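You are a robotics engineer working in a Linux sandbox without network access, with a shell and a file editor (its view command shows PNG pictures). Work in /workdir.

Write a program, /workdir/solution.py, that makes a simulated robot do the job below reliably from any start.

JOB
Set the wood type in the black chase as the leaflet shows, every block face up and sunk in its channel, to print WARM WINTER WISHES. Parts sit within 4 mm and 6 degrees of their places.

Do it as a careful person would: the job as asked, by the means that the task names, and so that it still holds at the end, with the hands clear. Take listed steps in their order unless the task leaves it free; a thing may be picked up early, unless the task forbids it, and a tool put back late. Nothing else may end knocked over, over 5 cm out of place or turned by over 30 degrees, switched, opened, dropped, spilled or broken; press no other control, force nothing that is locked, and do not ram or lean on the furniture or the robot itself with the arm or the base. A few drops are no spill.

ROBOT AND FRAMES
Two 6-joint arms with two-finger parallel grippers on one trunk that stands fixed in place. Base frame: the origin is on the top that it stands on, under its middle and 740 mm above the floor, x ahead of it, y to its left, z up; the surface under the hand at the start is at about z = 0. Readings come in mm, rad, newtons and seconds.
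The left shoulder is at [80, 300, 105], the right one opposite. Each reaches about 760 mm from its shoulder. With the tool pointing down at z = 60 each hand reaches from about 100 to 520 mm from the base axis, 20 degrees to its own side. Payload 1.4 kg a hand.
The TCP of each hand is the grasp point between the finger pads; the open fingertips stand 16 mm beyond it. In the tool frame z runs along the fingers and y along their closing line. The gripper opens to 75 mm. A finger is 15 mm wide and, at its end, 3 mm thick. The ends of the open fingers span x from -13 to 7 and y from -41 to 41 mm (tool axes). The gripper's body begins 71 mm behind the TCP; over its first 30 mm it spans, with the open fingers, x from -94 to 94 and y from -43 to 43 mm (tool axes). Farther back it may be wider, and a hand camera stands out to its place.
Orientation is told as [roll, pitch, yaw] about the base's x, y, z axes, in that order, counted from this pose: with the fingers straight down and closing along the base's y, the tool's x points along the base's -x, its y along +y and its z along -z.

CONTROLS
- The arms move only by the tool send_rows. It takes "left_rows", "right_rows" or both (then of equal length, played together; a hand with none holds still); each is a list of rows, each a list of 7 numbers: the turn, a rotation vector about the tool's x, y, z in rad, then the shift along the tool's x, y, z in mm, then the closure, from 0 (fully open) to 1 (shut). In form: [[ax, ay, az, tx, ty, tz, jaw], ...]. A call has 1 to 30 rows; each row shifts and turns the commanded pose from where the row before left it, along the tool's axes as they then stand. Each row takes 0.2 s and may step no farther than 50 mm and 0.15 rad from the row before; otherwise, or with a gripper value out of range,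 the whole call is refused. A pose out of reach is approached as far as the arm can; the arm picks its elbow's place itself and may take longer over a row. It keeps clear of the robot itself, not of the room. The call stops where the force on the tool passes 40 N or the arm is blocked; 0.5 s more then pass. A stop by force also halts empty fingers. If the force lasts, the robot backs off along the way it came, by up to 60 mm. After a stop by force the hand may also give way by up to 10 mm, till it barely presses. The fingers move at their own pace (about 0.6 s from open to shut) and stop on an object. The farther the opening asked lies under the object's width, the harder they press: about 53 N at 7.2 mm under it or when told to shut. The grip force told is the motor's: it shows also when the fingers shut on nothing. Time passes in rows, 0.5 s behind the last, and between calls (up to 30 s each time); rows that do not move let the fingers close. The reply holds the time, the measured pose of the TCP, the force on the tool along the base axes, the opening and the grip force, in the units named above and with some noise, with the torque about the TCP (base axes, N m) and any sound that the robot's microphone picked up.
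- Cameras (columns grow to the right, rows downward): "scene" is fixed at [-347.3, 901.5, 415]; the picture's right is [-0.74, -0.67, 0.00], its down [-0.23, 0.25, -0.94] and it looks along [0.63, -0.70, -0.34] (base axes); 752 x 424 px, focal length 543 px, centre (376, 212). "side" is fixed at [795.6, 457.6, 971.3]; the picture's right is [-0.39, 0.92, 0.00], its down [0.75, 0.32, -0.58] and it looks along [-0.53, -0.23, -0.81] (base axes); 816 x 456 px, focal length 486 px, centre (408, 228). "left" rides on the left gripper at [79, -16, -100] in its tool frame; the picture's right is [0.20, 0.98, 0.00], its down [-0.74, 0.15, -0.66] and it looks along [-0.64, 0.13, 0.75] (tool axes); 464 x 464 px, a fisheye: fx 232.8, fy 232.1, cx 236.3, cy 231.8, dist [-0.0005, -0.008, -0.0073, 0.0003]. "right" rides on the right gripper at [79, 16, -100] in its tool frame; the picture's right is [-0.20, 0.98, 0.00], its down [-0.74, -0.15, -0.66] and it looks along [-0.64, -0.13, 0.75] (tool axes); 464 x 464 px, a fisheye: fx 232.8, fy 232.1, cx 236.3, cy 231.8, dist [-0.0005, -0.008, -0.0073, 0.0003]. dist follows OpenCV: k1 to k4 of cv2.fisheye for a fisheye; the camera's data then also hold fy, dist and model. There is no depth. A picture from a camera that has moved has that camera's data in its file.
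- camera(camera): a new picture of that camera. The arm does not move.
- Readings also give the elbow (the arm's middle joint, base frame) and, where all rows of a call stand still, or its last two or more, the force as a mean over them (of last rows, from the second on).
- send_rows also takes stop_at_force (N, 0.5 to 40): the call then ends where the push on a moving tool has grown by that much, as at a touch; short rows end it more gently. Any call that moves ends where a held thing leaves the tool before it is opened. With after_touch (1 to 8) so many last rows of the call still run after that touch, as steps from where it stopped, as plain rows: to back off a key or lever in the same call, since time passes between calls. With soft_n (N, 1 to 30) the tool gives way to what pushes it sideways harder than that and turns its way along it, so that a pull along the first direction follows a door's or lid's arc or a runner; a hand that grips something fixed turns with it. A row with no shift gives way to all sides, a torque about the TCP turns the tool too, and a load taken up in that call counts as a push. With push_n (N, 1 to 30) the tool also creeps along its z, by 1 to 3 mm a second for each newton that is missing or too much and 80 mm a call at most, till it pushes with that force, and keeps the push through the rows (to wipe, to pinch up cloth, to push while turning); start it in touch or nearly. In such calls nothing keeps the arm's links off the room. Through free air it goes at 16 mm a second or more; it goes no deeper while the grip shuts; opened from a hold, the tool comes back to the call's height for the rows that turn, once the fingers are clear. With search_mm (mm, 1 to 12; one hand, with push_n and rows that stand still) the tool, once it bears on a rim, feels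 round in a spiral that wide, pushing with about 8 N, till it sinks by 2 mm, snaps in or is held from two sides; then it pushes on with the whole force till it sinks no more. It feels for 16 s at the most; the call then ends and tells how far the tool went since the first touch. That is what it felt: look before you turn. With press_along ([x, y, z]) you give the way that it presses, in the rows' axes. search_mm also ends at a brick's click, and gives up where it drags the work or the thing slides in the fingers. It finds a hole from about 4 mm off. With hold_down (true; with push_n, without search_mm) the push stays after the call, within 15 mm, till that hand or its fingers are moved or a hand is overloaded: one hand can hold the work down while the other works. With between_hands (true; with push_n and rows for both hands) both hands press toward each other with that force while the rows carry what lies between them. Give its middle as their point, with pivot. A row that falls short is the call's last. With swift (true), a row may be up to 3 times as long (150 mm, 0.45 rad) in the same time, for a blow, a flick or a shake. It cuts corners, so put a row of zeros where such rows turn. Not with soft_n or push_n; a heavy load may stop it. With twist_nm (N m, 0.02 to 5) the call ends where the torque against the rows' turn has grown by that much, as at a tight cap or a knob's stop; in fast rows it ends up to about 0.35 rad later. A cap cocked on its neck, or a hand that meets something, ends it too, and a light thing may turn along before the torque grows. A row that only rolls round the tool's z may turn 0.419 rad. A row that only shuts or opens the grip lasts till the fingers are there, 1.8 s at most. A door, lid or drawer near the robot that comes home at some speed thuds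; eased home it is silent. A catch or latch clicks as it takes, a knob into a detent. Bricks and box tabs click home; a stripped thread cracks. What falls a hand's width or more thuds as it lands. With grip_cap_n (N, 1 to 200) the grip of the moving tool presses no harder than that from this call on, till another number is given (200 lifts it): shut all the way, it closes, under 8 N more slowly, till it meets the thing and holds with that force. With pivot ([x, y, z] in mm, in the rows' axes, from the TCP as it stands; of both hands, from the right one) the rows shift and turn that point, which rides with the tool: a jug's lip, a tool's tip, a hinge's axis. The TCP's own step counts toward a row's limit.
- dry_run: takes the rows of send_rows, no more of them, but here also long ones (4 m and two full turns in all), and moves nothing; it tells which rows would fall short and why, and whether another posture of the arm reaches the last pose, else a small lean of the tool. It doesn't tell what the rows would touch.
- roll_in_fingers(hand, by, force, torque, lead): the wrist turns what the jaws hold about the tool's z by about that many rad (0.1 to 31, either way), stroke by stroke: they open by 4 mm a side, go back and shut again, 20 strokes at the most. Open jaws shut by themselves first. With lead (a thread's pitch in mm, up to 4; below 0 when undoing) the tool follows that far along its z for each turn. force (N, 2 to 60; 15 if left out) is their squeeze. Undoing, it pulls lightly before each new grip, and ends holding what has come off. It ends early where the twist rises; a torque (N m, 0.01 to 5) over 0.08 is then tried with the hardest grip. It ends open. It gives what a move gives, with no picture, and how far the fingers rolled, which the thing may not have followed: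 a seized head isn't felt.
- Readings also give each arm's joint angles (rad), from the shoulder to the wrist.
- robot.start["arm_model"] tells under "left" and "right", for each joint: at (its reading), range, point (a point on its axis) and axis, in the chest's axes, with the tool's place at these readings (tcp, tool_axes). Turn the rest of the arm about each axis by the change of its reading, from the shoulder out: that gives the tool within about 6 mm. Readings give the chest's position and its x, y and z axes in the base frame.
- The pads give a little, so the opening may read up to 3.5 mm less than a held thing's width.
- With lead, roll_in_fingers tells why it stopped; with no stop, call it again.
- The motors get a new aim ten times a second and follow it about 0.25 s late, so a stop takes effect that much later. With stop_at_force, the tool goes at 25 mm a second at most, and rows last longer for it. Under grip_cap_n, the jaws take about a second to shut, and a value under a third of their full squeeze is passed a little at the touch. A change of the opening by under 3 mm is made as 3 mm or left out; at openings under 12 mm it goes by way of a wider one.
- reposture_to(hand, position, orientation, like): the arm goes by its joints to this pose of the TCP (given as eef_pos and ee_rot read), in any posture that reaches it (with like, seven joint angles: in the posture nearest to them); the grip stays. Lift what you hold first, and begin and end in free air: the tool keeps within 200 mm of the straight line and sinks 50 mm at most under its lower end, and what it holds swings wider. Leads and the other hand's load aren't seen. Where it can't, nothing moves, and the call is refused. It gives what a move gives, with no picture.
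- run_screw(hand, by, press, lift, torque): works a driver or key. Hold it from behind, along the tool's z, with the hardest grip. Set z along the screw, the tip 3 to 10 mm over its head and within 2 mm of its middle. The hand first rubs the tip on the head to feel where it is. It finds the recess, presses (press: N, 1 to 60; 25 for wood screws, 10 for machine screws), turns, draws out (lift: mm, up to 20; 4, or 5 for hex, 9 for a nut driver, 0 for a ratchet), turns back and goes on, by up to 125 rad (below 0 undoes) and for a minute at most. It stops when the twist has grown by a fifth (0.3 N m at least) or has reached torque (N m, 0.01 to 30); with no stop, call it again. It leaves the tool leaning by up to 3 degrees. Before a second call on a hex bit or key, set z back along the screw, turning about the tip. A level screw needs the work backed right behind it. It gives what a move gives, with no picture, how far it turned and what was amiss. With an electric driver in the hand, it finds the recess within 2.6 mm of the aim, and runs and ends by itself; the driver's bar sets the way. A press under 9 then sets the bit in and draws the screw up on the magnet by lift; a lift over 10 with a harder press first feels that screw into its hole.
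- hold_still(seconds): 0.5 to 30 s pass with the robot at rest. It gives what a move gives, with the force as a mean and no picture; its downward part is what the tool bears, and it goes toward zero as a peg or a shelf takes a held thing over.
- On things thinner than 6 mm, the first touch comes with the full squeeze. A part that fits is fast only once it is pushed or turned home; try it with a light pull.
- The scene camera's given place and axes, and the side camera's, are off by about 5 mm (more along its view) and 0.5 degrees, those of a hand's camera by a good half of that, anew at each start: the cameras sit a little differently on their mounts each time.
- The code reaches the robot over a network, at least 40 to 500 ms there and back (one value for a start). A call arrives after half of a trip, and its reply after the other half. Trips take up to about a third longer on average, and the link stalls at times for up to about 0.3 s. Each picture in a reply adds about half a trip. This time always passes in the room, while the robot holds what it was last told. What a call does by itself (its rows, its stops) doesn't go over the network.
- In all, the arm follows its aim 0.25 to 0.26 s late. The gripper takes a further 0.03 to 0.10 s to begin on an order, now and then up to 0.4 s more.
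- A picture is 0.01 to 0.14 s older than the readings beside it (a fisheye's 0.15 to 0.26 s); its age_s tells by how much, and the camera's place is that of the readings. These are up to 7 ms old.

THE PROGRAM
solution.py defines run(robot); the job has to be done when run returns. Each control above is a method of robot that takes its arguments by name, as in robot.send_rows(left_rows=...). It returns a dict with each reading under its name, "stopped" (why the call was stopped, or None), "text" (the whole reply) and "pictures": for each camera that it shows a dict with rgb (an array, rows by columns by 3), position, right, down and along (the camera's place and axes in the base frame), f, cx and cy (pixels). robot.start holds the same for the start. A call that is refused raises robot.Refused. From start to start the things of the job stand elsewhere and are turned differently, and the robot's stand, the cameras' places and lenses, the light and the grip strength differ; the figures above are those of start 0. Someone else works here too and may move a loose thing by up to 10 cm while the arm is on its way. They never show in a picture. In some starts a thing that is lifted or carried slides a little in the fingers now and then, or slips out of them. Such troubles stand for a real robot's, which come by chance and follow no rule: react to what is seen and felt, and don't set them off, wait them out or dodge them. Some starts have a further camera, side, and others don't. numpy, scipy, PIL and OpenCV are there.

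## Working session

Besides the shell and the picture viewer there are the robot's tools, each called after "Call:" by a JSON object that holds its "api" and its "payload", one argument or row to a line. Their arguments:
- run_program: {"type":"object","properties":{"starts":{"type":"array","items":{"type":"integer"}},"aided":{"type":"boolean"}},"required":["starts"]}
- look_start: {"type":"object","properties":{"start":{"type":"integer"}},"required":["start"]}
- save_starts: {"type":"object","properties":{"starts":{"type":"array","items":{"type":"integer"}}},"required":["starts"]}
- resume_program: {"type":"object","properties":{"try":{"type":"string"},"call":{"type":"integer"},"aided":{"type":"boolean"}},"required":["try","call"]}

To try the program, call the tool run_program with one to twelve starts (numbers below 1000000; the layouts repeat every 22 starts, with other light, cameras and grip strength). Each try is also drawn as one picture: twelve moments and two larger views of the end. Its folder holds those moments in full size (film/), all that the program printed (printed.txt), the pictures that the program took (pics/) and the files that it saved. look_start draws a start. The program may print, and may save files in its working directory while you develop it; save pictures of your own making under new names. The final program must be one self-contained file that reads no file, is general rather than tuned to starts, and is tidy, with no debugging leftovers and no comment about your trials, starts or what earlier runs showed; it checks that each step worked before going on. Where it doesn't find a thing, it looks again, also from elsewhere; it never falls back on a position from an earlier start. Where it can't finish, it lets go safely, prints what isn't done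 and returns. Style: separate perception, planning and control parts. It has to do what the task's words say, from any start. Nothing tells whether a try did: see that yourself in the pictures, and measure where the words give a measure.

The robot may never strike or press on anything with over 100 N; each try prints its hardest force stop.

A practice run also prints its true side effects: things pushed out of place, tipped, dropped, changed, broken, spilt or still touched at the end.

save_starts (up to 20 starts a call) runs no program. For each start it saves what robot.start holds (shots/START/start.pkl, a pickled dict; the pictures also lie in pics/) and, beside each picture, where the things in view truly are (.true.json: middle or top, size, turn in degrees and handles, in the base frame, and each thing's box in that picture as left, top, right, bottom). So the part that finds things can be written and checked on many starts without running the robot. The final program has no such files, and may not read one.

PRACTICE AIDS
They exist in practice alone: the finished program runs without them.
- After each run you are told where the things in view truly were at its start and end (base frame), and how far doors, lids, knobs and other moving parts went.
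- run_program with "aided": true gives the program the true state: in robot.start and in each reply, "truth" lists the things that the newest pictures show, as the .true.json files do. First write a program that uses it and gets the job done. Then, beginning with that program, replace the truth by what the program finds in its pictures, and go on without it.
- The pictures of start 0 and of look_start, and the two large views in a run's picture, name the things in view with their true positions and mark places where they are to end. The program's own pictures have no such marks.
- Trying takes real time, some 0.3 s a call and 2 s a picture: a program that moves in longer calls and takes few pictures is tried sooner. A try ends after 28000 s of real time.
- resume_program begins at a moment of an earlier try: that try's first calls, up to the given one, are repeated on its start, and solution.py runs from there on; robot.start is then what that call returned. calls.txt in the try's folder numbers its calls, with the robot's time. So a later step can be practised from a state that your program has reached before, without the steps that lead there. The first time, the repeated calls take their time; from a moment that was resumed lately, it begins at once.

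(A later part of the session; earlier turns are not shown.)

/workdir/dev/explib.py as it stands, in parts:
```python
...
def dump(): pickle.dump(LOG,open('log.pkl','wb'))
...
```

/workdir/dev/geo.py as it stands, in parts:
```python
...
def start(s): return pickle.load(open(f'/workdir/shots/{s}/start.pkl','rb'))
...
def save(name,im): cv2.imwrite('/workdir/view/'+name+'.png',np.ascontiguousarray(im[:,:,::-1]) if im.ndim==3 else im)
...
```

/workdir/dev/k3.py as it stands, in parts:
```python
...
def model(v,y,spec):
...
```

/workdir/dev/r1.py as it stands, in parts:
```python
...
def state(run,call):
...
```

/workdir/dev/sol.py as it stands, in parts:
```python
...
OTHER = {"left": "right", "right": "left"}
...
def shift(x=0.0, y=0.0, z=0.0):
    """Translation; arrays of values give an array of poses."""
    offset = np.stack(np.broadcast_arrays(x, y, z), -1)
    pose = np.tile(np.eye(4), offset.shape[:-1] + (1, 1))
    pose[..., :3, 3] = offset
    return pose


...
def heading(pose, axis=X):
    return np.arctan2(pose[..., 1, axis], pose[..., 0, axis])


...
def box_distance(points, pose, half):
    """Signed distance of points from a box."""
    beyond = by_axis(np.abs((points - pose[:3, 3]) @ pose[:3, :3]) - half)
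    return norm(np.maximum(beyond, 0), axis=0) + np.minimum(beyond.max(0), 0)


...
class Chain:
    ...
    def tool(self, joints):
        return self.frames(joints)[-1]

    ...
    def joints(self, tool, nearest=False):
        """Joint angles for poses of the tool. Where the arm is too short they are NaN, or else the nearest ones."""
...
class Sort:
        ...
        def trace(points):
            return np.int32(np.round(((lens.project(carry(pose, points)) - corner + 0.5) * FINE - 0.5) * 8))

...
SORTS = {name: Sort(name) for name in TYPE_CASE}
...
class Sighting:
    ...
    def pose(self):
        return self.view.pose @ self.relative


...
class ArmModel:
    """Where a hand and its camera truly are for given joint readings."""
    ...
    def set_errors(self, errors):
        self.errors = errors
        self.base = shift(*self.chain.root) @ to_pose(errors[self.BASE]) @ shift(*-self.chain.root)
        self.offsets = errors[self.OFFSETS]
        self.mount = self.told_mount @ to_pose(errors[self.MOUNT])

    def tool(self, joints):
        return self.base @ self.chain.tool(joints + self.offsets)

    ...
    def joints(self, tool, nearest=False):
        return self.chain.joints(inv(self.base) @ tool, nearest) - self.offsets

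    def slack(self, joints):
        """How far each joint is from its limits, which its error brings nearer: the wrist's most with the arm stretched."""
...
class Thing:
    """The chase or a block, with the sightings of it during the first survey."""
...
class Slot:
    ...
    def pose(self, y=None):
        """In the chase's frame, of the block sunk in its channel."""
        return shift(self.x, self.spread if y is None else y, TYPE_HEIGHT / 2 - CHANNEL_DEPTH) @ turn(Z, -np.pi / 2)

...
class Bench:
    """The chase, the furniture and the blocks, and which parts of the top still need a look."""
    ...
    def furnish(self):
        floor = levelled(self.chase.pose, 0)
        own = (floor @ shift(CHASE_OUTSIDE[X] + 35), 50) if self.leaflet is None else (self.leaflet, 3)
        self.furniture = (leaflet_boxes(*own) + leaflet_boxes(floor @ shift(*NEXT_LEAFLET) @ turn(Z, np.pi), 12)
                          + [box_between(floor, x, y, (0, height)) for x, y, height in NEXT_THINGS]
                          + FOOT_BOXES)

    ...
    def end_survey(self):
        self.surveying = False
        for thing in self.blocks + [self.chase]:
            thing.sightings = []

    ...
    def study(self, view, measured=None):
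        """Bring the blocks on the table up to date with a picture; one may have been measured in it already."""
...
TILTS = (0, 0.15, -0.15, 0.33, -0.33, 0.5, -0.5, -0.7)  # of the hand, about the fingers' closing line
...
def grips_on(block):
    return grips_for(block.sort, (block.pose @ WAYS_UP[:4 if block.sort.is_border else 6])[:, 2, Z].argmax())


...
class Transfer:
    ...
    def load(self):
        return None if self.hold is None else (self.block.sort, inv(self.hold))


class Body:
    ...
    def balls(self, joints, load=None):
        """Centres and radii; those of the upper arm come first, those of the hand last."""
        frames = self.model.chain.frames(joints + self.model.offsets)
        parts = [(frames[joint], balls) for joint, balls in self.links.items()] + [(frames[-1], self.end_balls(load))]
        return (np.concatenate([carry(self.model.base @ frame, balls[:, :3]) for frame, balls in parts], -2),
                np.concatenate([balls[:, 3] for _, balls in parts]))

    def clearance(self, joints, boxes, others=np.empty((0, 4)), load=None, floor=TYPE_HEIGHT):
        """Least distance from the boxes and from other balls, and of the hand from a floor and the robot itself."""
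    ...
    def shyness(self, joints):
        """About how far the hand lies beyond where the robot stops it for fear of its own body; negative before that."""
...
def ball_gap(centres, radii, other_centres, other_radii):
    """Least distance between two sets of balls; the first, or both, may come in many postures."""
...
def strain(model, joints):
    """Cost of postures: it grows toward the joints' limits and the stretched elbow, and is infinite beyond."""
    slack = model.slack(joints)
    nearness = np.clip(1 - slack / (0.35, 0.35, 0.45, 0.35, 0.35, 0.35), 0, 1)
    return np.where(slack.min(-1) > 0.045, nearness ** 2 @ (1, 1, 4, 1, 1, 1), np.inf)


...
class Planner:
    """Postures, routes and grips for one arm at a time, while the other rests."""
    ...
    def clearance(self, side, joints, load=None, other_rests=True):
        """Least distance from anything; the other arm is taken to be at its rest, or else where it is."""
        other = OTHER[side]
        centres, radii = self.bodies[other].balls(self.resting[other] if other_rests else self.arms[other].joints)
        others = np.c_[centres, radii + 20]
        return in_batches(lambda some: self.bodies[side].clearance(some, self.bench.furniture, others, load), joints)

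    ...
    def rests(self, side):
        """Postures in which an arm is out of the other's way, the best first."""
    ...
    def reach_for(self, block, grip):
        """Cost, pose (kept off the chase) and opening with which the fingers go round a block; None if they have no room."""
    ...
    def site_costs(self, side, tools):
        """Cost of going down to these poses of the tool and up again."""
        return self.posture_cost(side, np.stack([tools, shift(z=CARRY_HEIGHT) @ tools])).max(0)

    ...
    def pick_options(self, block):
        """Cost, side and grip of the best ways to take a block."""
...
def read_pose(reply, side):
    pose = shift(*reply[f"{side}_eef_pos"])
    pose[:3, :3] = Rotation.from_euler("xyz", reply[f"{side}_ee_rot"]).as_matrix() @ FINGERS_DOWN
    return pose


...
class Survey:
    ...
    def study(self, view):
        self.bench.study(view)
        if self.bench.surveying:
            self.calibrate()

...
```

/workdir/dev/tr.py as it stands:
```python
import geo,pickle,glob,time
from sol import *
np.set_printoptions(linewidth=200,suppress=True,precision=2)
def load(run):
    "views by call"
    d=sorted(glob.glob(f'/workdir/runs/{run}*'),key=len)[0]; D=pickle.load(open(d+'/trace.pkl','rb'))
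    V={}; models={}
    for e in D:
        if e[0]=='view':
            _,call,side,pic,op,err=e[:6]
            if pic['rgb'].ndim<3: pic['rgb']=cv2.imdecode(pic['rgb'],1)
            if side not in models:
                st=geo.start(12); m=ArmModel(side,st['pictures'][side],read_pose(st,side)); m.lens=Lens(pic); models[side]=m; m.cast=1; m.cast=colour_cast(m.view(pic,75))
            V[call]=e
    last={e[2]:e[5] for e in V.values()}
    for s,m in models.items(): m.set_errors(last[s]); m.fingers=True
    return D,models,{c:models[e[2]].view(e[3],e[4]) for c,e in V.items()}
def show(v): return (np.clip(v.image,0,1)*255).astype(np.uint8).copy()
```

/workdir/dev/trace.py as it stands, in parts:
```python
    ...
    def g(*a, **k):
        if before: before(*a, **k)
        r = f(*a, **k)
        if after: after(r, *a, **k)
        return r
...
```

```bash
cd /workdir/src; cat h_bench.py; cat ../dev/trace.py
```

```text
# ---- What is known of the bench ----

IN_CHASE = (4, 2, 4, 0.08, 0.08, 0.08)  # leeway for a block that has been set
SLIPS_IN_CHASE = ([(along, 0, 0, 0, 0, 0) for along in (4, -4, 8, -8)]
                  + [(0, way * 2, 6, way * 0.3, 0, 0) for way in (1, -1)] + [(0, 0, 6, 0, way * 0.3, 0) for way in (1, -1)]
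                  + [(0, 0, 6, 0, way * 0.06, 0) for way in (1, -1)] + [(0, 0, CHANNEL_DEPTH, 0, 0, 0)])


@dataclass(eq=False)
class Thing:
    """The chase or a block, with the sightings of it during the first survey."""
    pose: np.ndarray
    sort: Sort = None
    sure: bool = True  # of its sort
    sightings: list = field(default_factory=list)
    misses: int = 0  # pictures in a row that should have shown it and did not
    fallen: bool = False  # it may lie any way up, and is only roughly measured

    @property
    def box(self):
        return self.pose, self.sort.half


class Slot:
    """The place of one block in the form. A line is set from its -y end, each block against the one before."""

    def __init__(self, channel, index, before):
        self.x, self.channel_end, line = channel
        widths = [SORTS[name].width for name in line]
        self.sort, self.before, self.closes_line = SORTS[line[index]], before, index == len(line) - 1
        self.packed = sum(widths[:index]) + widths[index] / 2 - self.channel_end
        self.slack = 2 * self.channel_end - sum(widths)
        self.spread = self.packed + self.slack * (index + 1) / (len(line) + 1)
        self.name = f"{line[index]} of {line}" if len(line) > 1 else f"{'far' if self.x > 0 else 'near'} border"
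        self.block = None

    def pose(self, y=None):
        """In the chase's frame, of the block sunk in its channel."""
        return shift(self.x, self.spread if y is None else y, TYPE_HEIGHT / 2 - CHANNEL_DEPTH) @ turn(Z, -np.pi / 2)

    def holds(self, pose, leniency=1.0):
        """Whether a block at this pose in the chase's frame is sunk here, face up and the right way round."""
        offset = inv(self.pose()) @ pose
        misses = np.abs(np.r_[offset[:3, 3], offset[2, :2]])
        right_way = offset[0, X] > 0 or self.sort.name in EITHER_WAY_UP + NEARLY_EITHER_WAY_UP
        allowed = np.array([10, 2.8, 3.3, min(0.2, 3 / self.sort.half[X]), 0.14]) * leniency
        return right_way and offset[2, Z] > 0 and (misses < allowed).all()


def slots_of(step):
    slots = []
    for channel in step:
        for index in range(len(channel[2])):
            slots.append(Slot(channel, index, slots[-1] if index else None))
    return slots


FOOT_BOXES = [box_between(np.eye(4), *spans) for spans in FEET]


def leaflet_boxes(pose, doubt):
    half_width = LEAFLET_HALF_WIDTH + doubt
    return [box_between(pose @ turn(Y, LEAFLET_LEAN), (-2 - doubt / 3, 6), (-half_width, half_width), (0, LEAFLET_LENGTH)),
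            box_between(pose, (95, LEAFLET_FOOTING), (60 - half_width, half_width - 60), (0, 170))]


STEEP = 0.95  # the greatest slant from which a block is told for sure


def well_seen(cameras, lens, clear, points, slant=STEEP, boxes=()):
    """Per camera pose, whether it shows the surroundings of each point from steeply enough above."""
    inner = cv2.erode(clear, np.ones((31, 31)), borderValue=0)
    seen = np.zeros(cameras.shape[:-2] + (len(points),), bool)
    for camera, row in zip(cameras.reshape(-1, 4, 4), seen.reshape(-1, len(points))):
        rays = points - camera[:3, 3]
        row[:] = np.hypot(rays[:, X], rays[:, Y]) < -slant * rays[:, Z]
        if row.any():
            row[row] = sample(inner, lens.project(rays[row] @ camera[:3, :3])) > 0.99
        if row.any():
            row[row] = in_sight(camera, points[row], boxes)
    return seen


class Bench:
    """The chase, the furniture and the blocks, and which parts of the top still need a look."""

    CELL = 20.0

    def __init__(self, sighting):
        self.chase = Thing(levelled(sighting.pose, CHASE_TOP), sightings=[sighting])
        self.leaflet = None
        self.blocks = []
        self.slots = [slot for step in STEPS for slot in slots_of(step)]
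        self.furnish()
        steps = [np.arange(low, high, self.CELL) for low, high in WORKPLACE]
        cells = carry(self.chase.pose, np.stack(np.meshgrid(*steps, 0), -1).reshape(-1, 3))
        self.cells = cells[cells[:, X] > 0] * (1, 1, 0) + (0, 0, STENCILS.HEIGHT)
        self.doubt = np.ones(len(self.cells))
        self.bare = np.zeros(len(self.cells), bool)
        self.clues = np.zeros(len(self.cells))  # how likely a fallen block lies there
        self.felt = {}  # by sort, from finger to finger, where a fallen block was not as wide as it looked
        self.searched = False  # since a block was last lost
        self.surveying = True  # while nothing has been moved, all pictures serve to measure the arms

    def furnish(self):
        floor = levelled(self.chase.pose, 0)
        own = (floor @ shift(CHASE_OUTSIDE[X] + 35), 50) if self.leaflet is None else (self.leaflet, 3)
        self.furniture = (leaflet_boxes(*own) + leaflet_boxes(floor @ shift(*NEXT_LEAFLET) @ turn(Z, np.pi), 12)
                          + [box_between(floor, x, y, (0, height)) for x, y, height in NEXT_THINGS]
                          + FOOT_BOXES)

    @property
    def chase_box(self):
        return self.chase.pose @ shift(z=-CHASE_TOP / 2), np.r_[CHASE_OUTSIDE, CHASE_TOP / 2]

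    @property
    def loose(self):
        fast = [slot.block for slot in self.slots]
        return [block for block in self.blocks if block not in fast]

    @property
    def strays(self):
        """The blocks that have fallen, or lie on the chase and are not set."""
        return [block for block in self.loose if block.fallen or self.over_chase(block.pose[:3, 3], 8)]

    def stock(self):
        """Per sort, how many more blocks have been found than the form needs."""
        stock = Counter(block.sort for block in self.blocks if block.sure)
        stock.subtract(slot.sort for slot in self.slots)
        return stock

    def missing(self):
        return -self.stock()

    def wanting(self):
        """Whether to search on: a block is missing, and no fallen one is known, which might hide it and so comes first."""
        return bool(self.missing()) and not any(block.fallen for block in self.blocks)

    def end_survey(self):
        self.surveying = False
        for thing in self.blocks + [self.chase]:
            thing.sightings = []

    def over_chase(self, points, margin=0.0):
        return box_distance(points, self.chase.pose, np.r_[CHASE_OUTSIDE, 1e3]) < margin

    def floor(self, points):
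        """The height of the table, the chase's top or a channel's bottom under these points, reckoned on the high side."""
        x, y, _ = carry(inv(self.chase.pose), points).T
        in_channel = np.any([(np.abs(x - slot.x) < slot.sort.half[Y] - 2) & (np.abs(y) < slot.channel_end - 3)
                             for slot in self.slots], 0)
        return self.over_chase(points, 2) * CHASE_TOP - in_channel * (CHANNEL_DEPTH - 3)

    def measure_chase(self, view, held=None):
        """The chase's pose as this picture shows it, or else as it was; what lies in it is moved along."""
        found = sight_chase(view, self.chase.pose, self.blocks) or search_chase(view)
        if found is None:
            return self.chase.pose
        pose = levelled(found.pose, CHASE_TOP)
        for block in self.blocks:
            if block is not held and self.over_chase(block.pose[:3, 3]):
                block.pose = pose @ inv(self.chase.pose) @ block.pose
        self.chase.pose = pose
        return found.pose

    def measure_in_chase(self, view, block, chase):
        """Bring a block on the chase up to date; chase is its pose in this picture. False if the block is not seen."""
        found = sight_loosely(view, block.sort, chase @ inv(self.chase.pose) @ block.pose, IN_CHASE, SLIPS_IN_CHASE)
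        if found:
            block.pose = self.chase.pose @ inv(chase) @ found.pose
        return found is not None

    def seat(self, slot, y=None):
        """A slot's block can only lie sunk and straight, behind those before it; by default about where it was seen."""
        place = inv(self.chase.pose) @ slot.block.pose
        y = np.clip(place[1, 3] if y is None else y, slot.packed, slot.channel_end - slot.sort.half[X])
        slot.block.pose = self.chase.pose @ slot.pose(y) @ turn(Z, np.pi * (place[1, X] > 0))

    def find_fallen(self, views, place):
        """A missing block that these pictures show about a place, however it lies, or None."""
        surplus, loose = +self.stock(), self.loose
        solids = ([(TABLE, *box_between(levelled(self.chase.pose, 0), *WORKPLACE, (-50, 0)))]
                  + chase_solids(self.chase.pose) + [(ANYTHING, *box) for box in self.furniture]
                  + [(block.sort, *block.box) for block in self.blocks
                     if block.sure and not (block.sort in surplus and block in loose)])
        evidence = []
        for view in views:
            chase = sight_chase(view, self.chase.pose, self.blocks)
            evidence.append(Evidence(replace(view, pose=self.chase.pose @ inv(chase.relative)) if chase else view, solids))
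        steps = np.arange(-110, 111, 4)
        points = np.stack(np.meshgrid(place[X] + steps, place[Y] + steps, (10, 18, 26, 38)), -1).reshape(-1, 3)
        fits = [(*fit_stray(evidence, sort, seed, solids, self.felt.get(sort, np.zeros(3))), sort)
                for seed in stray_seeds(evidence, points[self.in_workplace(points)]) for sort in self.missing()]
        support, pose, sort = max(fits, key=lambda fit: fit[0], default=(0, None, None))
        return Thing(pose, sort, fallen=True) if support > 0.24 else None

    def in_workplace(self, points):
        return (box_distance(points, *box_between(self.chase.pose, *WORKPLACE, (-50, 50))) < 0) & (points[..., X] > 0)

    def near(self, place, radius):
        return norm((self.cells - place)[:, :2], axis=1) < radius

    def lose(self, block):
        """The block is not where it was: forget it, and look round there."""
        self.blocks.remove(block)
        near = self.near(block.pose[:3, 3], 130 + block.sort.half[X])
        self.doubt[near], self.bare[near], self.searched = 1, False, False
        self.clues[self.near(block.pose[:3, 3], 0.75 * self.CELL)] = 2

    def suspect_chase(self):
        self.clues[self.over_chase(self.cells, -30)] = 0.2

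    def forget_table(self):
        self.blocks = [block for block in self.blocks if block.fallen or self.over_chase(block.pose[:3, 3], 8)]
        self.doubt[:], self.bare[:] = 1, False

    def study(self, view, measured=None):
        """Bring the blocks on the table up to date with a picture; one may have been measured in it already."""
        screens = self.furniture + ([(measured.pose, measured.sort.half + 3)] if measured else [])
        plan = Overhead(view, STENCILS.HEIGHT, 2, 1.2 * (view.pose[2, 3] - STENCILS.HEIGHT), screens)
        for block in self.loose:
            if block is not measured and block not in self.strays:
                self.review(block, plan, screens)
        wanted = self.in_workplace(plan.points) & ~self.over_chase(plan.points, 12)
        for pose, half in self.furniture + [block.box for block in self.blocks if block.sure]:
            wanted &= self.beside(view, plan.points, pose, half)
        for guesses in border_guesses(plan, wanted):
            self.add(plan, *identify(view, guesses))
        for block in self.blocks:
            if block.sort.is_border:
                wanted &= self.beside(view, plan.points, *block.box)
        for guesses in STENCILS.guesses(plan, wanted):
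            self.add(plan, *identify(view, guesses))
        self.tick_off(plan, wanted)

    @staticmethod
    def beside(view, points, pose, half):
        """Whether the camera's rays through these points miss a box and its surroundings."""
        eye = view.pose[:3, 3]
        return in_sight(view.pose, eye + (points - eye) * (eye[Z] / (eye[Z] - points[..., Z:])), [(pose, half + 5)])

    def review(self, block, plan, screens):
        """Measure a known block anew if the picture shows it well, and forget it if it is gone."""
        view, outline = plan.view, carry(block.pose, block.sort.corners[4:] * (0.6, 1, 1))
        ray = block.pose[:3, 3] - view.pose[:3, 3]
        if norm(ray[:2]) > -ray[Z] or not (view.shows(outline) & in_sight(view.pose, outline, screens)).all():
            return
        found, supplanted = verify_block(view, block.sort, block.pose) if block.sure else (None, True)
        if found and found.misfit < GOOD_FIT + 0.03:
            if norm((found.pose - block.pose)[:2, 3]) > 30:
                block.sightings = []
            block.pose, block.misses = levelled(found.pose, TYPE_HEIGHT / 2), 0
            block.sightings += [found] * self.surveying
        elif supplanted:
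            self.blocks.remove(block)
        else:
            block.misses += 1
            bared = sample(np.float32(plan.bare), plan.cells(outline)).sum() > 1.5
            if bared or (self.surveying and block.misses > np.clip(len(block.sightings), 1, 2)):
                self.lose(block)

    def add(self, plan, sighting, sure):
        if sighting and plan.on_table(sighting.pose, sighting.sort.half):
            block = Thing(levelled(sighting.pose, TYPE_HEIGHT / 2), sighting.sort, sure, [sighting])
            if not any(other.sure for other in self.overlapping(block)):
                self.admit(block)

    def overlapping(self, block):
        points = carry(block.pose, spaced(block.sort.half * [(-0.8, 0, 0), (0.8, 0, 0)], 8))
        return [other for other in self.loose if box_distance(points, *other.box).min() < (0 if block.fallen else 4)]

    def admit(self, block):
        """Take a block into the list, in the stead of those that were thought to lie in its place."""
        self.blocks = [other for other in self.blocks if other not in self.overlapping(block)] + [block]

    def tick_off(self, plan, wanted):
        """Note where the table is bare, where it needs another look, and where wood lies that is no known block."""
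        view, cells = plan.view, plan.cells(self.cells)
        bare = sample(cv2.erode(np.float32(plan.bare), np.ones((9, 9))), cells) > 0.99
        self.doubt[well_seen(view.pose, view.lens, view.clear, self.cells)] *= 0.3
        self.bare = bare | (self.bare & (sample(blur(np.float32(plan.woody), 3), cells) < 0.05))
        self.doubt[bare | self.over_chase(self.cells, 10)] = 0
        wood = sample(blur(np.float32(plan.woody & wanted), 4), cells)
        self.clues = np.where(wood > 0.3, np.maximum(self.clues, wood), self.clues * ~(bare & (self.clues <= 1)))
        for block in self.blocks:
            gap = box_distance(self.cells, *block.box)
            self.doubt[gap < 22] = 0 if block.sure else 1.5
            self.clues[(gap < 22) & (self.clues <= 1)] *= not block.sure


# ---------------- practice-only tracing ----------------
import pickle as _pk, time as _tm, functools as _ft, traceback as _tb
__import__("warnings").simplefilter("ignore"); np.set_printoptions(linewidth=220, suppress=True, precision=2)
_F = open("log.txt", "w"); _D = []; _S = dict(calls=0, t=0.0, pics=0, truth=None)
def _out(*a): print("%4d %6.1f" % (_S["calls"], _S["t"]), *a, file=_F, flush=True)
def _p(T): return None if T is None else "(%.1f %.1f %.1f | %.1f %.1f %.1f)" % (*T[:3, 3], *np.degrees(Rotation.from_matrix(T[:3, :3]).as_euler("xyz")))
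def _wrap(owner, name, after=None, before=None):
    f = owner[name] if isinstance(owner, dict) else getattr(owner, name)
    static = not isinstance(owner, dict) and isinstance(owner.__dict__.get(name), staticmethod)
    @_ft.wraps(f)
    def g(*a, **k):
        if before: before(*a, **k)
        r = f(*a, **k)
        if after: after(r, *a, **k)
        return r
    if isinstance(owner, dict): owner[name] = g
    else: setattr(owner, name, staticmethod(g) if static else g)
class _Robot:
    def __init__(s, r): s.r = r; s.start = r.start; s.Refused = r.Refused
    def __getattr__(s, n):
        def call(**k):
            rd = getattr(s.r, n)(**k); _S["calls"] += 1; _S["t"] = rd.get("time_s", _S["t"])
            if n == "camera": _S["pics"] += 1
            if n == "dry_run":
                _S["calls"] -= _DRY
                if "every row" not in rd["text"]: _out("DRY", rd["text"][:220])
                return rd
            _S["last"] = rd
            if rd.get("stopped") or "out of reach" in rd["text"]: _out("STOP", rd.get("stopped"), rd["text"][:300].replace("\n", " "))
            else:
                odd = [l for l in rd["text"].split("\n") if l.strip() and not re.match(r"(left|right|time|chest|truth|picture)[ _a-z]*:|.*(taken|joints allow)", l)]
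                key = re.sub(r"[-\d.]+", "", " ".join(odd))[:60]
                _S.setdefault("odd", Counter())[key] += 1
                if odd and _S["odd"][key] <= 6: _out("TEXT", " | ".join(odd)[:250])
            return rd
        return call
_G = globals(); _DRY = 0
def _look(v, arm):
    v.call = _S["calls"]
    pic = dict(_S["last"]["pictures"][arm.side]); pic["rgb"] = cv2.imencode(".png", pic["rgb"])[1]
    _D.append(("view", _S["calls"], arm.side, pic, arm.opening, arm.model.errors.copy(), _S["last"].get("truth")))
_wrap(Arm, "look", _look)
def _follow(r, arm, path, rest=1, touches=False):
    e = arm.tool[:3, 3] - arm.model.tool(path[-1])[:3, 3]
    _D.append(("move", _S["calls"], arm.side, path[-1].copy(), arm.joints.copy(), arm.command.copy(), arm.pulling.copy(), touches))
    _out("   mv", arm.side[0], len(path), arm.tool[:3, 3].round(), "err", e.round(1), ((arm.joints - path[-1]) * 1e3).round().astype(int), "F", _S["last"][arm.side + "_force"], "w", arm.opening, "T" if touches else "")
_wrap(Arm, "follow", _follow)
_wrap(Arm, "set_opening", lambda r, arm, o: _out("   open", o, arm.opening))
_wrap(_G, "search_chase", lambda r, v: _out("search_chase", r and (round(r.misfit, 2), round(r.share, 2), _p(r.pose))))
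_wrap(_G, "sight_fingers", lambda r, v, m: _out("fingers", r and (round(r.misfit, 2), to_step(inv(m) @ inv(r.relative)))))
_wrap(_G, "search_leaflet", lambda r, v, c, *a: _out("leaflet", r is not None and _p(inv(c) @ r)))
_wrap(Survey, "calibrate", lambda r, s: _out("calib", _p(s.bench.chase.pose), [(m.errors * np.tile([1, 1, 1, 1e3, 1e3, 1e3], 3) * np.r_[[1] * 6, [1e3] * 3, [1] * 9]).round().astype(int) for m in s.models.values()]))
def _study(r, b, v, m=None):
    if m is None: _out("study", "".join(k.sort.name + ("" if k.sure else "?") for k in b.blocks), "missing", "".join(s.name * n for s, n in b.missing().items()), "doubt", round(b.doubt.sum()))
_wrap(Bench, "study", _study)
_wrap(_G, "verify_block", lambda r, v, s, g: r[1] and _out("MISTAKEN", s.name, _p(g)))
_wrap(Arm, "anchor", lambda r, a: _out("   anchor", a.side, ((a.joints - a.command) * 1e3).round()))
_wrap(Bench, "lose", lambda r, b, k: _out("LOSE", k.sort.name, _p(k.pose)))
def _begin(r, s):
    for k in s.blocks: _out("block", k.sort.name, k.sure, _p(k.pose), len(k.sightings), np.round([x.misfit for x in k.sightings], 2))
_wrap(Bench, "end_survey", None, lambda b: _begin(None, b))
def _plan(T, p, slot): _out("PLAN", slot.name, T and (T.side, "set" if T.slot else "regrip", round(T.cost, 1), _p(T.block.pose), "->", _p(T.goal), "grip", _p(T.grip.approach)))
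_wrap(Planner, "next_transfer", _plan)
def _sb(r, v, sort, guess, *a, **k):
    if _S.get("quiet"): return
    _out("  sight", sort.name, r and (round(r.misfit, 3), round(r.share, 2), _p(inv(guess) @ r.pose)))
    _D.append(("block", v.call if hasattr(v, "call") else _S["calls"], sort.name, r and r.relative, r and r.misfit, a, inv(v.pose) @ guess))
_wrap(_G, "sight_block", _sb)
_wrap(Bench, "study", lambda *a: _S.update(quiet=False), lambda *a: _S.update(quiet=True))
def _sc(r, v, g, *a, **k):
    if "reaches" in k: return
    _out("  chase", r and (round(r.misfit, 2), round(r.share, 2), _p(inv(g) @ r.pose)))
    _D.append(("chase", v.call, r and r.relative, inv(v.pose) @ g, [(b.sort.name, inv(v.pose) @ b.pose) for b in (a[0] if a else [])]))
_wrap(_G, "sight_chase", _sc)
_wrap(Compositor, "bring", lambda r, s, arm, T: _out("  held", T.block.sort.name, r[1], _p(_S["hold"] @ inv(T.hold)), "nominal", _p(T.grip.hold @ inv(T.hold))), lambda s, arm, T: _S.update(hold=T.hold))
_wrap(Compositor, "inspect", lambda r, s, slot, b: _out("SET", slot.name, _p(inv(slot.pose(slot.packed)) @ inv(s.bench.chase.pose) @ b.pose)))
_wrap(Compositor, "justify", None, lambda *a: _out("JUSTIFY"))
def _proof(r, s):
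    _out("PROOF", r)
    for slot in s.bench.slots: _out("  form", slot.name, slot.block and _p(inv(slot.pose()) @ inv(s.bench.chase.pose) @ slot.block.pose))
_wrap(Compositor, "proof", _proof, lambda *a: _out("PROOFING"))
_wrap(Survey, "search_again", None, lambda *a: _out("SEARCH AGAIN"))
_wrap(Survey, "hunt", None, lambda s, p: _out("HUNT", p.round(), "missing", "".join(k.name * n for k, n in s.bench.missing().items())))
def _ff(r, b, views, place):
    _out("FALLEN", r and (r.sort.name, _p(r.pose)), "cpu", round(_tm.process_time() - _S["c0"], 1))
    _D.append(("hunt", [v.call for v in views], place, r and (r.sort.name, r.pose), b.chase.pose, b.leaflet, [(k.sort.name, k.pose, k.sure) for k in b.blocks]))
_wrap(Bench, "find_fallen", _ff, lambda *a: _S.update(c0=_tm.process_time()))
_wrap(_G, "fit_stray", lambda r, e, sort, *a: _out("  stray", sort.name, round(r[0], 2), _p(r[1])))
_wrap(Compositor, "look_anew", None, lambda *a: _out("LOOK ANEW"))
_wrap(Compositor, "recover", None, lambda *a: _out("SETBACK", _tb.format_exc().strip().split("\n")[-1]))
_run = run
def run(robot):
    t = _tm.process_time()
    try: _run(_Robot(robot))
    except BaseException: _out(_tb.format_exc()); raise
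    finally:
        _out("END cpu", round(_tm.process_time() - t), "pics", _S["pics"], "rss", __import__("resource").getrusage(0).ru_maxrss // 1000); _pk.dump(_D, open("trace.pkl", "wb"))
```

```bash
cd /workdir/dev; grep -n " block \|LOSE\|MISTAKEN\|leaflet" ../runs/034_start88/log.txt | cut -c1-200; grep " calib " ../runs/034_start88/log.txt | tail -1 | cut -c1-100; cat > y1.py <<'EOF'
import r1,tr,geo
from sol import *
D,M,V,b,P,arms=r1.state('034_start88',885)
ims=[tr.show(V[c]) for c in (885,888)]
geo.save('a',cv2.resize(np.hstack(ims),None,fx=1.5,fy=1.5))
b.blocks=[]; b.end_survey()
b.study(V[885]); 
for k in b.blocks: print(k.sort.name,k.sure,k.pose[:3,3],np.degrees(heading(k.pose)),k.sightings[0].misfit)
EOF
python3 y1.py
```

```text
21:  20   27.1 leaflet (177.6 6.2 -15.7 | 0.0 0.0 -0.0)
68:  51   86.2 block = True (452.8 468.0 11.5 | 0.0 0.0 96.6) 2 [0.09 0.06]
69:  51   86.2 block S True (133.7 289.7 11.5 | 0.0 0.0 -16.2) 2 [0.07 0.09]
70:  51   86.2 block M True (138.2 397.2 11.5 | 0.0 0.0 108.1) 2 [0.07 0.08]
71:  51   86.2 block E True (246.0 376.2 11.5 | 0.0 0.0 -78.3) 1 [0.08]
72:  51   86.2 block W True (169.0 465.6 11.5 | 0.0 0.0 37.5) 2 [0.08 0.08]
73:  51   86.2 block W True (410.6 648.3 11.5 | 0.0 0.0 73.2) 2 [0.08 0.07]
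74:  51   86.2 block R True (336.4 394.7 11.5 | 0.0 0.0 -138.5) 2 [0.06 0.07]
75:  51   86.2 block I True (243.7 644.6 11.5 | 0.0 0.0 -170.9) 1 [0.06]
76:  51   86.2 block S True (380.2 573.1 11.5 | 0.0 0.0 102.4) 1 [0.07]
77:  51   86.2 block = True (551.2 -41.7 11.5 | 0.0 0.0 16.9) 1 [0.07]
78:  51   86.2 block * True (295.1 40.1 11.5 | 0.0 0.0 169.2) 3 [0.07 0.09 0.07]
79:  51   86.2 block I True (150.8 13.8 11.5 | 0.0 0.0 -137.0) 2 [0.06 0.08]
80:  51   86.2 block W True (214.3 -82.3 11.5 | 0.0 0.0 109.3) 1 [0.08]
81:  51   86.2 block N True (402.5 -84.2 11.5 | 0.0 0.0 -112.6) 1 [0.08]
82:  51   86.2 block E True (359.1 -10.1 11.5 | 0.0 0.0 22.2) 1 [0.1]
83:  51   86.2 block T True (132.2 -105.2 11.5 | 0.0 0.0 68.6) 1 [0.06]
84:  51   86.2 block A True (160.2 -195.0 11.5 | 0.0 0.0 154.4) 1 [0.08]
85:  51   86.2 block R True (279.0 492.5 11.5 | 0.0 0.0 17.0) 1 [0.07]
86:  51   86.2 block H True (149.9 532.9 11.5 | 0.0 0.0 13.8) 1 [0.08]
87:  51   86.2 block * True (71.2 71.3 11.5 | 0.0 0.0 172.7) 2 [0.09 0.08]
93:  56   99.3 LOSE = (452.8 468.0 11.5 | 0.0 0.0 96.6)
137: 101  157.8 LOSE * (295.1 40.1 11.5 | 0.0 0.0 169.2)
138: 101  157.8 SETBACK <run_path>.Setback: the spot for the block is taken
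415: 380  509.3 SETBACK <run_path>.Jammed: the block does not go in
  51   86.2 calib (322.3 230.8 15.7 | 0.0 0.0 1.9) [array([  9,   2,  -6,  -2,  -8,  13,  13,  11,  
S True [133.56 289.3   11.5 ] -13.98836286705948 0.06700008913927703
```

View /workdir/view/a.png

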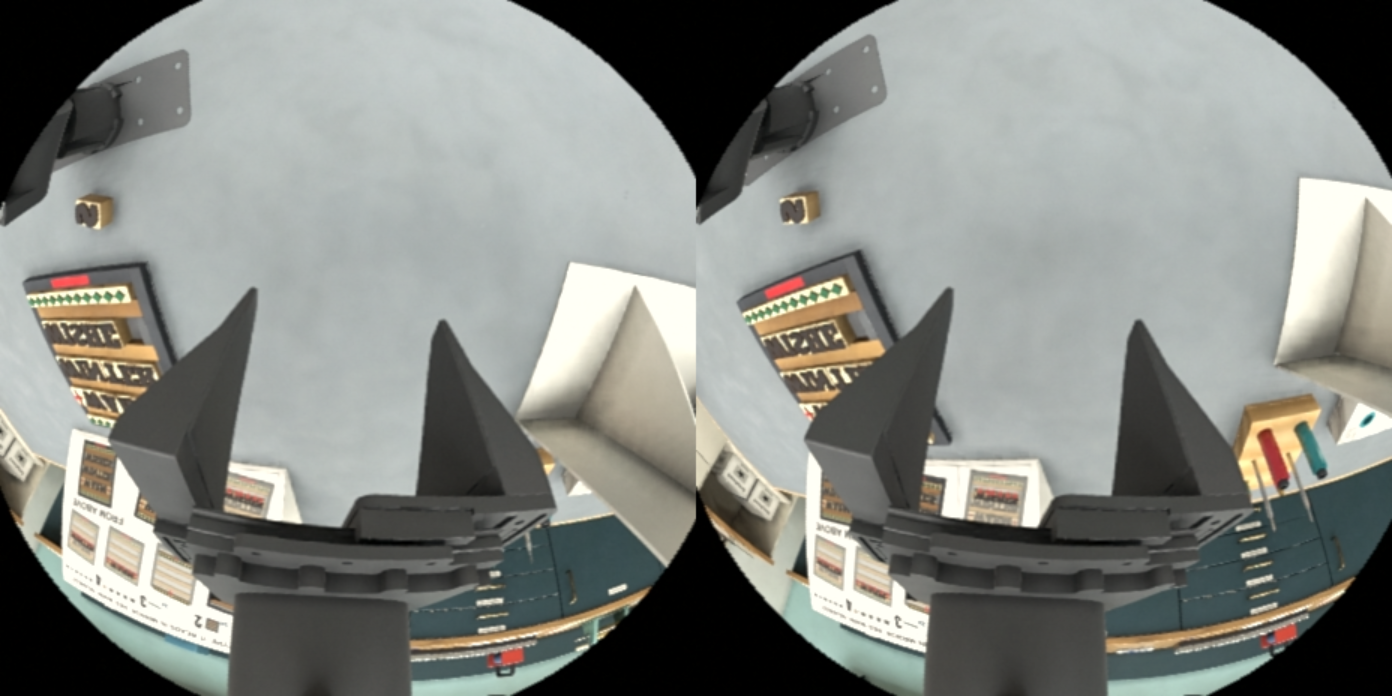

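```bash
cd /workdir/dev; for d in ../runs/*_start{0,22,44,66}; do [ -f $d/log.txt ] && { echo $d; grep "PLAN S of" $d/log.txt | cut -c1-220; grep " block S" $d/log.txt | cut -c1-100; }; done; cat > y1.py <<'EOF'
import r1,tr,geo
from sol import *
D,M,V,b,P,arms=r1.state('034_start88',885)
S=b.blocks[1]; b.blocks=[S]
for s in OTHER: P.resting[s]=P.rests(s)[0]
print(P.resting, [M[s].tool(P.resting[s])[:3,3] for s in OTHER], [arms[s].joints for s in OTHER])
for grips in grips_on(S):
  for side in OTHER:
    tools=S.pose@np.array([g.approach for g in grips]); both=np.stack([tools,shift(z=40)@tools])
    J=M[side].joints(both); st=strain(M[side],J).max(0); ok=np.isfinite(st)
    print(side,len(grips),'reachable',ok.sum())
    if ok.any():
        gap=P.clearance(side,J[:,ok].reshape(-1,6)).reshape(2,-1).min(0); shy=P.bodies[side].shyness(J[:,ok]).max(0)
        print(' gap',np.sort(gap)[::-1][:10].round(), 'shy',np.sort(shy)[:10].round())
        for i in np.argsort(shy-gap)[:6]: print('  ',st[ok][i].round(2),gap[i].round(1),shy[i].round(1),J[0,ok][i].round(2))
    sl=np.nan_to_num(M[side].slack(J).min((0,2)),nan=-9); i=np.argsort(-sl)[:5]; print(' slack',sl[i],J[0,i])
print(P.pick_options(S)[:3])
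EOF
python3 y1.py
```

```text
../runs/011_start22
  33  105.1 block S True (134.0 290.4 11.5 | 0.0 0.0 -15.7) 3 [0.08 0.08 0.08]
  33  105.1 block S True (382.6 572.8 11.5 | 0.0 0.0 102.8) 2 [0.08 0.1 ]
../runs/023_start44
 138  266.6 block S True (133.6 291.1 11.5 | 0.0 0.0 -15.5) 3 [0.07 0.08 0.06]
 138  266.6 block S True (382.9 576.7 11.5 | 0.0 0.0 102.9) 5 [0.07 0.07 0.07 0.08 0.08]
../runs/025_start44
 759 1037.7 PLAN S of WISHES ('left', 'set', np.float64(0.1), '(378.7 574.9 11.5 | 0.0 0.0 102.5)', '->', '(268.1 217.6 15.2 | 0.0 0.0 -87.8)', 'grip', '(1.0 0.0 15.0 | 180.0 0.0 180.0)')
 848 1154.8 PLAN S of WISHES ('left', 'regrip', np.float64(12.7), '(132.5 291.4 11.5 | 0.0 0.0 -14.2)', '->', '(314.7 408.3 11.5 | 0.0 0.0 120.0)', 'grip', '(5.4 -1.3 16.5 | 160.1 -17.9 -150.7)')
 870 1182.0 PLAN S of WISHES ('left', 'set', np.float64(0.0), '(315.7 408.0 11.5 | 0.0 0.0 119.7)', '->', '(263.9 301.3 15.2 | 0.0 0.0 -87.9)', 'grip', '(1.0 0.0 15.0 | 180.0 0.0 180.0)')
  83  155.8 block S True (134.2 289.9 11.5 | 0.0 0.0 -16.2) 2 [0.06 0.12]
  83  155.8 block S True (379.1 574.7 11.5 | 0.0 0.0 102.6) 1 [0.08]
{'left': array([ 0.2 , -0.31,  2.24,  1.21,  0.  ,  0.6 ]), 'right': array([-0.2 , -0.31,  2.24,  1.21, -0.  , -0.6 ])} [array([187.64, 358.18,  86.3 ]), array([ 212.74, -351.95,   85.35])] [array([ 1.  ,  0.07,  1.64,  1.43, -0.  ,  1.2 ]), array([-0.21, -0.31,  2.25,  1.2 , -0.01, -0.61])]
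left 32 reachable 18
 gap [-32. -33. -36. -39. -39. -40. -41. -41. -42. -42.] shy [22. 25. 31. 31. 35. 36. 36. 37. 41. 42.]
   0.14 -32.6 22.5 [-0.28  0.    2.44  1.09 -0.    0.03]
   0.14 -31.6 25.2 [ 0.79 -0.2   2.61  1.07 -0.23 -0.42]
   0.15 -36.2 31.5 [ 0.7  -0.42  2.64  1.09 -0.19 -0.53]
   0.08 -45.3 30.6 [-0.27 -0.2   2.51  1.05 -0.01  0.04]
   0.17 -39.5 37.0 [ 0.55 -0.64  2.67  1.11 -0.11 -0.7 ]
   0.17 -41.3 36.3 [-1.37 -0.25  2.64  1.08  0.21  0.46]
 slack [0.29 0.29 0.28 0.27 0.25] [[-0.23 -0.86  2.68  1.06 -0.03  0.08]
 [-0.25 -0.64  2.63  1.04 -0.02  0.06]
 [-0.19 -1.13  2.72  1.12 -0.06  0.12]
 [-0.26 -0.44  2.58  1.04 -0.01  0.05]
 [-0.27 -0.2   2.51  1.05 -0.01  0.04]]
right 32 reachable 1
 gap [-63.] shy [3.]
   0.0 -62.7 2.8 [ 1.41  0.86  1.09  0.55 -0.1   0.12]
 slack [ 0.55 -0.93 -0.93 -1.   -1.  ] [[ 1.41  0.86  1.09  0.55 -0.1   0.12]
 [ 1.42  0.87  1.06  0.93 -0.05 -2.99]
 [ 1.43  0.74  1.39  0.56 -0.08 -2.99]
 [ 1.32   nan   nan   nan  0.01  1.63]
 [ 1.41   nan   nan   nan -0.32  1.73]]
left 448 reachable 245
 gap [ 7.  5.  3. -2. -5. -5. -6. -6. -6. -7.] shy [-19. -15.  -8.  -8.  -7.  -5.  -3.  -3.  -3.  -0.]
   0.25 7.3 -19.4 [-0.23  0.07  2.41  1.13  0.1  -0.44]
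   0.18 5.4 -14.9 [-0.31 -0.1   2.47  1.1   0.13 -0.49]
   0.14 2.8 -4.7 [-0.41 -0.29  2.53  1.09  0.19 -0.56]
   0.16 -2.3 -8.4 [-0.13  0.02  2.43  1.1   0.02 -0.28]
   0.19 -5.6 -7.5 [-0.5   0.06  2.43  1.11  0.17 -0.33]
   0.11 -5.7 -6.6 [-0.18 -0.17  2.5   1.07  0.05 -0.31]
 slack [0.28 0.28 0.28 0.28 0.28] [[-0.09 -0.65  2.64  1.04 -0.02 -0.18]
 [-0.15 -0.86  2.68  1.07  0.02 -0.24]
 [ 0.18 -0.65  2.65  1.05 -0.19  0.09]
 [-0.41 -0.66  2.64  1.05 -0.02  0.3 ]
 [-0.52 -0.61  2.63  1.05  0.14 -0.21]]
right 448 reachable 21
 gap [-26. -39. -39. -44. -44. -44. -46. -52. -53. -54.] shy [-21. -20. -14. -12.  -5.  -4.  -4.  -3.   1.   2.]
   0.0 -25.9 -11.8 [ 1.31  0.85  1.11  0.61  0.49 -1.08]
   0.81 -39.1 -19.5 [1.21 1.02 0.88 0.95 0.41 1.95]
   0.44 -44.0 -21.3 [1.22 0.87 1.19 0.64 0.35 1.94]
   0.9 -38.8 -3.4 [ 1.26  1.    0.84  0.74  0.5  -0.12]
   0.08 -44.3 -3.8 [ 1.3   0.93  0.95  0.66  0.35 -0.17]
   0.0 -44.0 1.6 [1.31 0.82 1.19 0.43 0.21 0.26]
 slack [0.77 0.72 0.67 0.62 0.61] [[ 1.38  0.77  1.28  0.38 -0.11  0.6 ]
 [ 1.45  0.8   1.24  0.4  -0.12 -0.37]
 [ 1.31  0.82  1.19  0.43  0.21  0.26]
 [ 1.4   0.83  1.16  0.49  0.03 -0.3 ]
 [ 1.36  0.83  1.14  0.5   0.06  0.19]]
[]
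```

```bash
cd /workdir/dev; cat > y1.py <<'EOF'
import r1,tr,geo
from sol import *
D,M,V,b,P,arms=r1.state('034_start88',885)
S=b.blocks[1]; b.blocks=[S]
for s in OTHER: P.resting[s]=P.rests(s)[0]
side='left'; body=P.bodies[side]
def parts(j):
    c,r=body.balls(j); up,hand=len(body.links[1]),sum(map(len,body.links.values()))
    g=[(box_distance(c[2:],*x)-r[2:]) for x in b.furniture]
    k=np.argmin([x.min() for x in g])
    return dict(box=(int(k),int(g[k].argmin()+2-hand),g[k].min().round()),floor=((c[hand:hand+len(body.hand),2]-body.hand[:,3]).min()-23).round(),posts=ball_gap(c[up:],r[up:],body.posts[:,:3],body.posts[:,3]).round(),upper=ball_gap(c[hand:],r[hand:],c[:up],r[:up]).round())
grips=grips_on(S)[1]
costs=P.site_costs(side,S.pose@np.array([g.approach for g in grips]))
tools=S.pose@np.array([g.approach for g in grips]); both=np.stack([tools,shift(z=40)@tools]); J=M[side].joints(both)
gap=np.nan_to_num(P.clearance(side,J.reshape(-1,6)).reshape(2,-1).min(0),nan=-99)
import itertools
keys=[(c,round(f,1),t,l,s) for c,f,t in itertools.product((0,1),(0,np.pi),TILTS) for l,s in itertools.product((0,.17,-.17,.33,-.33),(0,.4,-.4)) if l or s]
for i in np.argsort(-gap)[:10]:
    print(keys[i],gap[i].round(1),costs[i].round(1),P.reach_for(S,grips[i]) is not None,{k:(tuple(map(float,v)) if k=='box' else float(v)) for k,v in parts(J[0,i]).items()},{k:(tuple(map(float,v)) if k=='box' else float(v)) for k,v in parts(J[1,i]).items()})
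print(S.sort.half, len(b.furniture))
EOF
python3 y1.py
```

```text
(0, 0, 0.5, 0.33, 0.4) 7.3 1.7 False {'box': (8.0, 12.0, 29.0), 'floor': 8.0, 'posts': 21.0, 'upper': 15.0} {'box': (8.0, 12.0, 30.0), 'floor': 48.0, 'posts': 19.0, 'upper': 7.0}
(0, 0, 0.33, 0.33, 0.4) 5.4 2.0 False {'box': (8.0, 12.0, 29.0), 'floor': 25.0, 'posts': 21.0, 'upper': 12.0} {'box': (8.0, 12.0, 30.0), 'floor': 65.0, 'posts': 19.0, 'upper': 5.0}
(0, 0, 0.15, 0.33, 0.4) 2.8 inf False {'box': (8.0, 12.0, 29.0), 'floor': 42.0, 'posts': 14.0, 'upper': 3.0} {'box': (8.0, 12.0, 30.0), 'floor': 82.0, 'posts': 19.0, 'upper': 3.0}
(0, 0, 0.5, 0.17, 0.4) -2.3 inf True {'box': (8.0, 12.0, 29.0), 'floor': 11.0, 'posts': 24.0, 'upper': -2.0} {'box': (8.0, 12.0, 29.0), 'floor': 51.0, 'posts': 20.0, 'upper': 3.0}
(0, 3.1, -0.7, -0.17, 0) -4.6 inf True {'box': (8.0, 15.0, 22.0), 'floor': 12.0, 'posts': 8.0, 'upper': -5.0} {'box': (8.0, 12.0, 27.0), 'floor': 52.0, 'posts': 25.0, 'upper': -1.0}
(0, 0, 0, 0.33, 0.4) -4.8 inf False {'box': (8.0, 12.0, 29.0), 'floor': 53.0, 'posts': 8.0, 'upper': -5.0} {'box': (8.0, 12.0, 30.0), 'floor': 93.0, 'posts': 16.0, 'upper': -0.0}
(0, 0, 0.15, 0.17, 0.4) -4.9 inf True {'box': (8.0, 12.0, 29.0), 'floor': 47.0, 'posts': -1.0, 'upper': -5.0} {'box': (8.0, 12.0, 29.0), 'floor': 87.0, 'posts': 19.0, 'upper': 3.0}
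(0, 0, 0.5, 0.33, 0) -5.6 inf True {'box': (8.0, 20.0, 24.0), 'floor': 7.0, 'posts': 19.0, 'upper': -6.0} {'box': (8.0, 20.0, 24.0), 'floor': 47.0, 'posts': 22.0, 'upper': 1.0}
(0, 0, 0.33, 0.17, 0.4) -5.7 inf True {'box': (8.0, 12.0, 29.0), 'floor': 30.0, 'posts': 12.0, 'upper': -6.0} {'box': (8.0, 12.0, 29.0), 'floor': 70.0, 'posts': 20.0, 'upper': 4.0}
(0, 0, 0.5, -0.33, -0.4) -6.3 inf False {'box': (8.0, 20.0, 13.0), 'floor': 8.0, 'posts': 12.0, 'upper': -6.0} {'box': (8.0, 20.0, 16.0), 'floor': 48.0, 'posts': 10.0, 'upper': -3.0}
[12.5 17.  11.5] 10
```

```bash
cd /workdir/dev; cat > y2.py <<'EOF'
import glob,re,sys,pickle,os
import r1,tr
from sol import *
# one state per layout, cached as plain data
if not os.path.exists('layouts.pkl'):
    L={}
    for d in sorted(glob.glob('/workdir/runs/0[23]*_start*'),reverse=True):
        n=int(d.split('start')[1]); 
        if n%22 in L or not os.path.exists(d+'/trace.pkl'): continue
        ls=[l for l in open(d+'/log.txt') if re.match(r' *\d+ +\S+ block \S True',l)]
        if len(ls)<20: continue
        try: D,M,V,b,P,arms=r1.state(os.path.basename(d),int(ls[0].split()[0]))
        except Exception as e: print(d,e); continue
        L[n%22]=dict(run=os.path.basename(d),chase=b.chase.pose,leaflet=b.leaflet,blocks=[(k.sort.name,k.pose) for k in b.blocks],errors={s:M[s].errors for s in M})
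        print(n%22,d,flush=True)
    pickle.dump(L,open('layouts.pkl','wb'))
EOF
python3 y2.py 2>&1 | tr '\n' ' '
cat > lay.py <<'EOF'
import geo,pickle
from sol import *
np.set_printoptions(linewidth=200,suppress=True,precision=2)
L=pickle.load(open('/workdir/dev/layouts.pkl','rb'))
st=geo.start(12)
def setup(n):
    l=L[n]
    class S: pose=l['chase']
    b=Bench(S); b.leaflet=l['leaflet']; b.furnish(); b.blocks=[Thing(p,SORTS[k]) for k,p in l['blocks']]
    class A: pass
    arms={}
    for h in OTHER:
        a=A(); a.model=ArmModel(h,st['pictures'][h],read_pose(st,h)); a.model.set_errors(l['errors'][h]); a.side=h; a.joints=np.zeros(6); a.barred=[]; arms[h]=a
    P=Planner(arms,b); b.bare[:]=True
    for s in OTHER: arms[s].joints=P.resting[s]=P.rests(s)[0]
    return b,P,arms
EOF
cat > y3.py <<'EOF'
from lay import *
for n in sorted(L):
    b,P,arms=setup(n); out=[]
    for k in b.blocks:
        o=P.pick_options(k)
        if not o or o[0][0]>5: out.append(f"{k.sort.name}({k.pose[0,3]:.0f},{k.pose[1,3]:.0f}) n={len(o)} c={o[0][0] if o else np.inf:.1f}")
    print(n,*out,flush=True)
EOF
python3 y3.py
```

```text
7 /workdir/runs/034_start95 6 /workdir/runs/034_start94 5 /workdir/runs/034_start93 4 /workdir/runs/034_start92 3 /workdir/runs/034_start91 2 /workdir/runs/034_start90 1 /workdir/runs/034_start89 0 /workdir/runs/034_start88 17 /workdir/runs/033_start83 15 /workdir/runs/033_start81 8 /workdir/runs/033_start74 10 /workdir/runs/032_start76 18 /workdir/runs/031_start84 19 /workdir/runs/028_start41 12 /workdir/runs/028_start34 9 /workdir/runs/027_start75 0 S(134,290) n=0 c=inf
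1
2
3
4
5 W(601,354) n=16 c=6.3
6 R(143,292) n=8 c=7.3
7
8 W(84,-163) n=2 c=5.5
9
10
12 R(604,300) n=4 c=8.9
15
17 N(143,-302) n=5 c=8.0
18 E(142,236) n=19 c=10.1
19 =(619,-319) n=30 c=5.6
```

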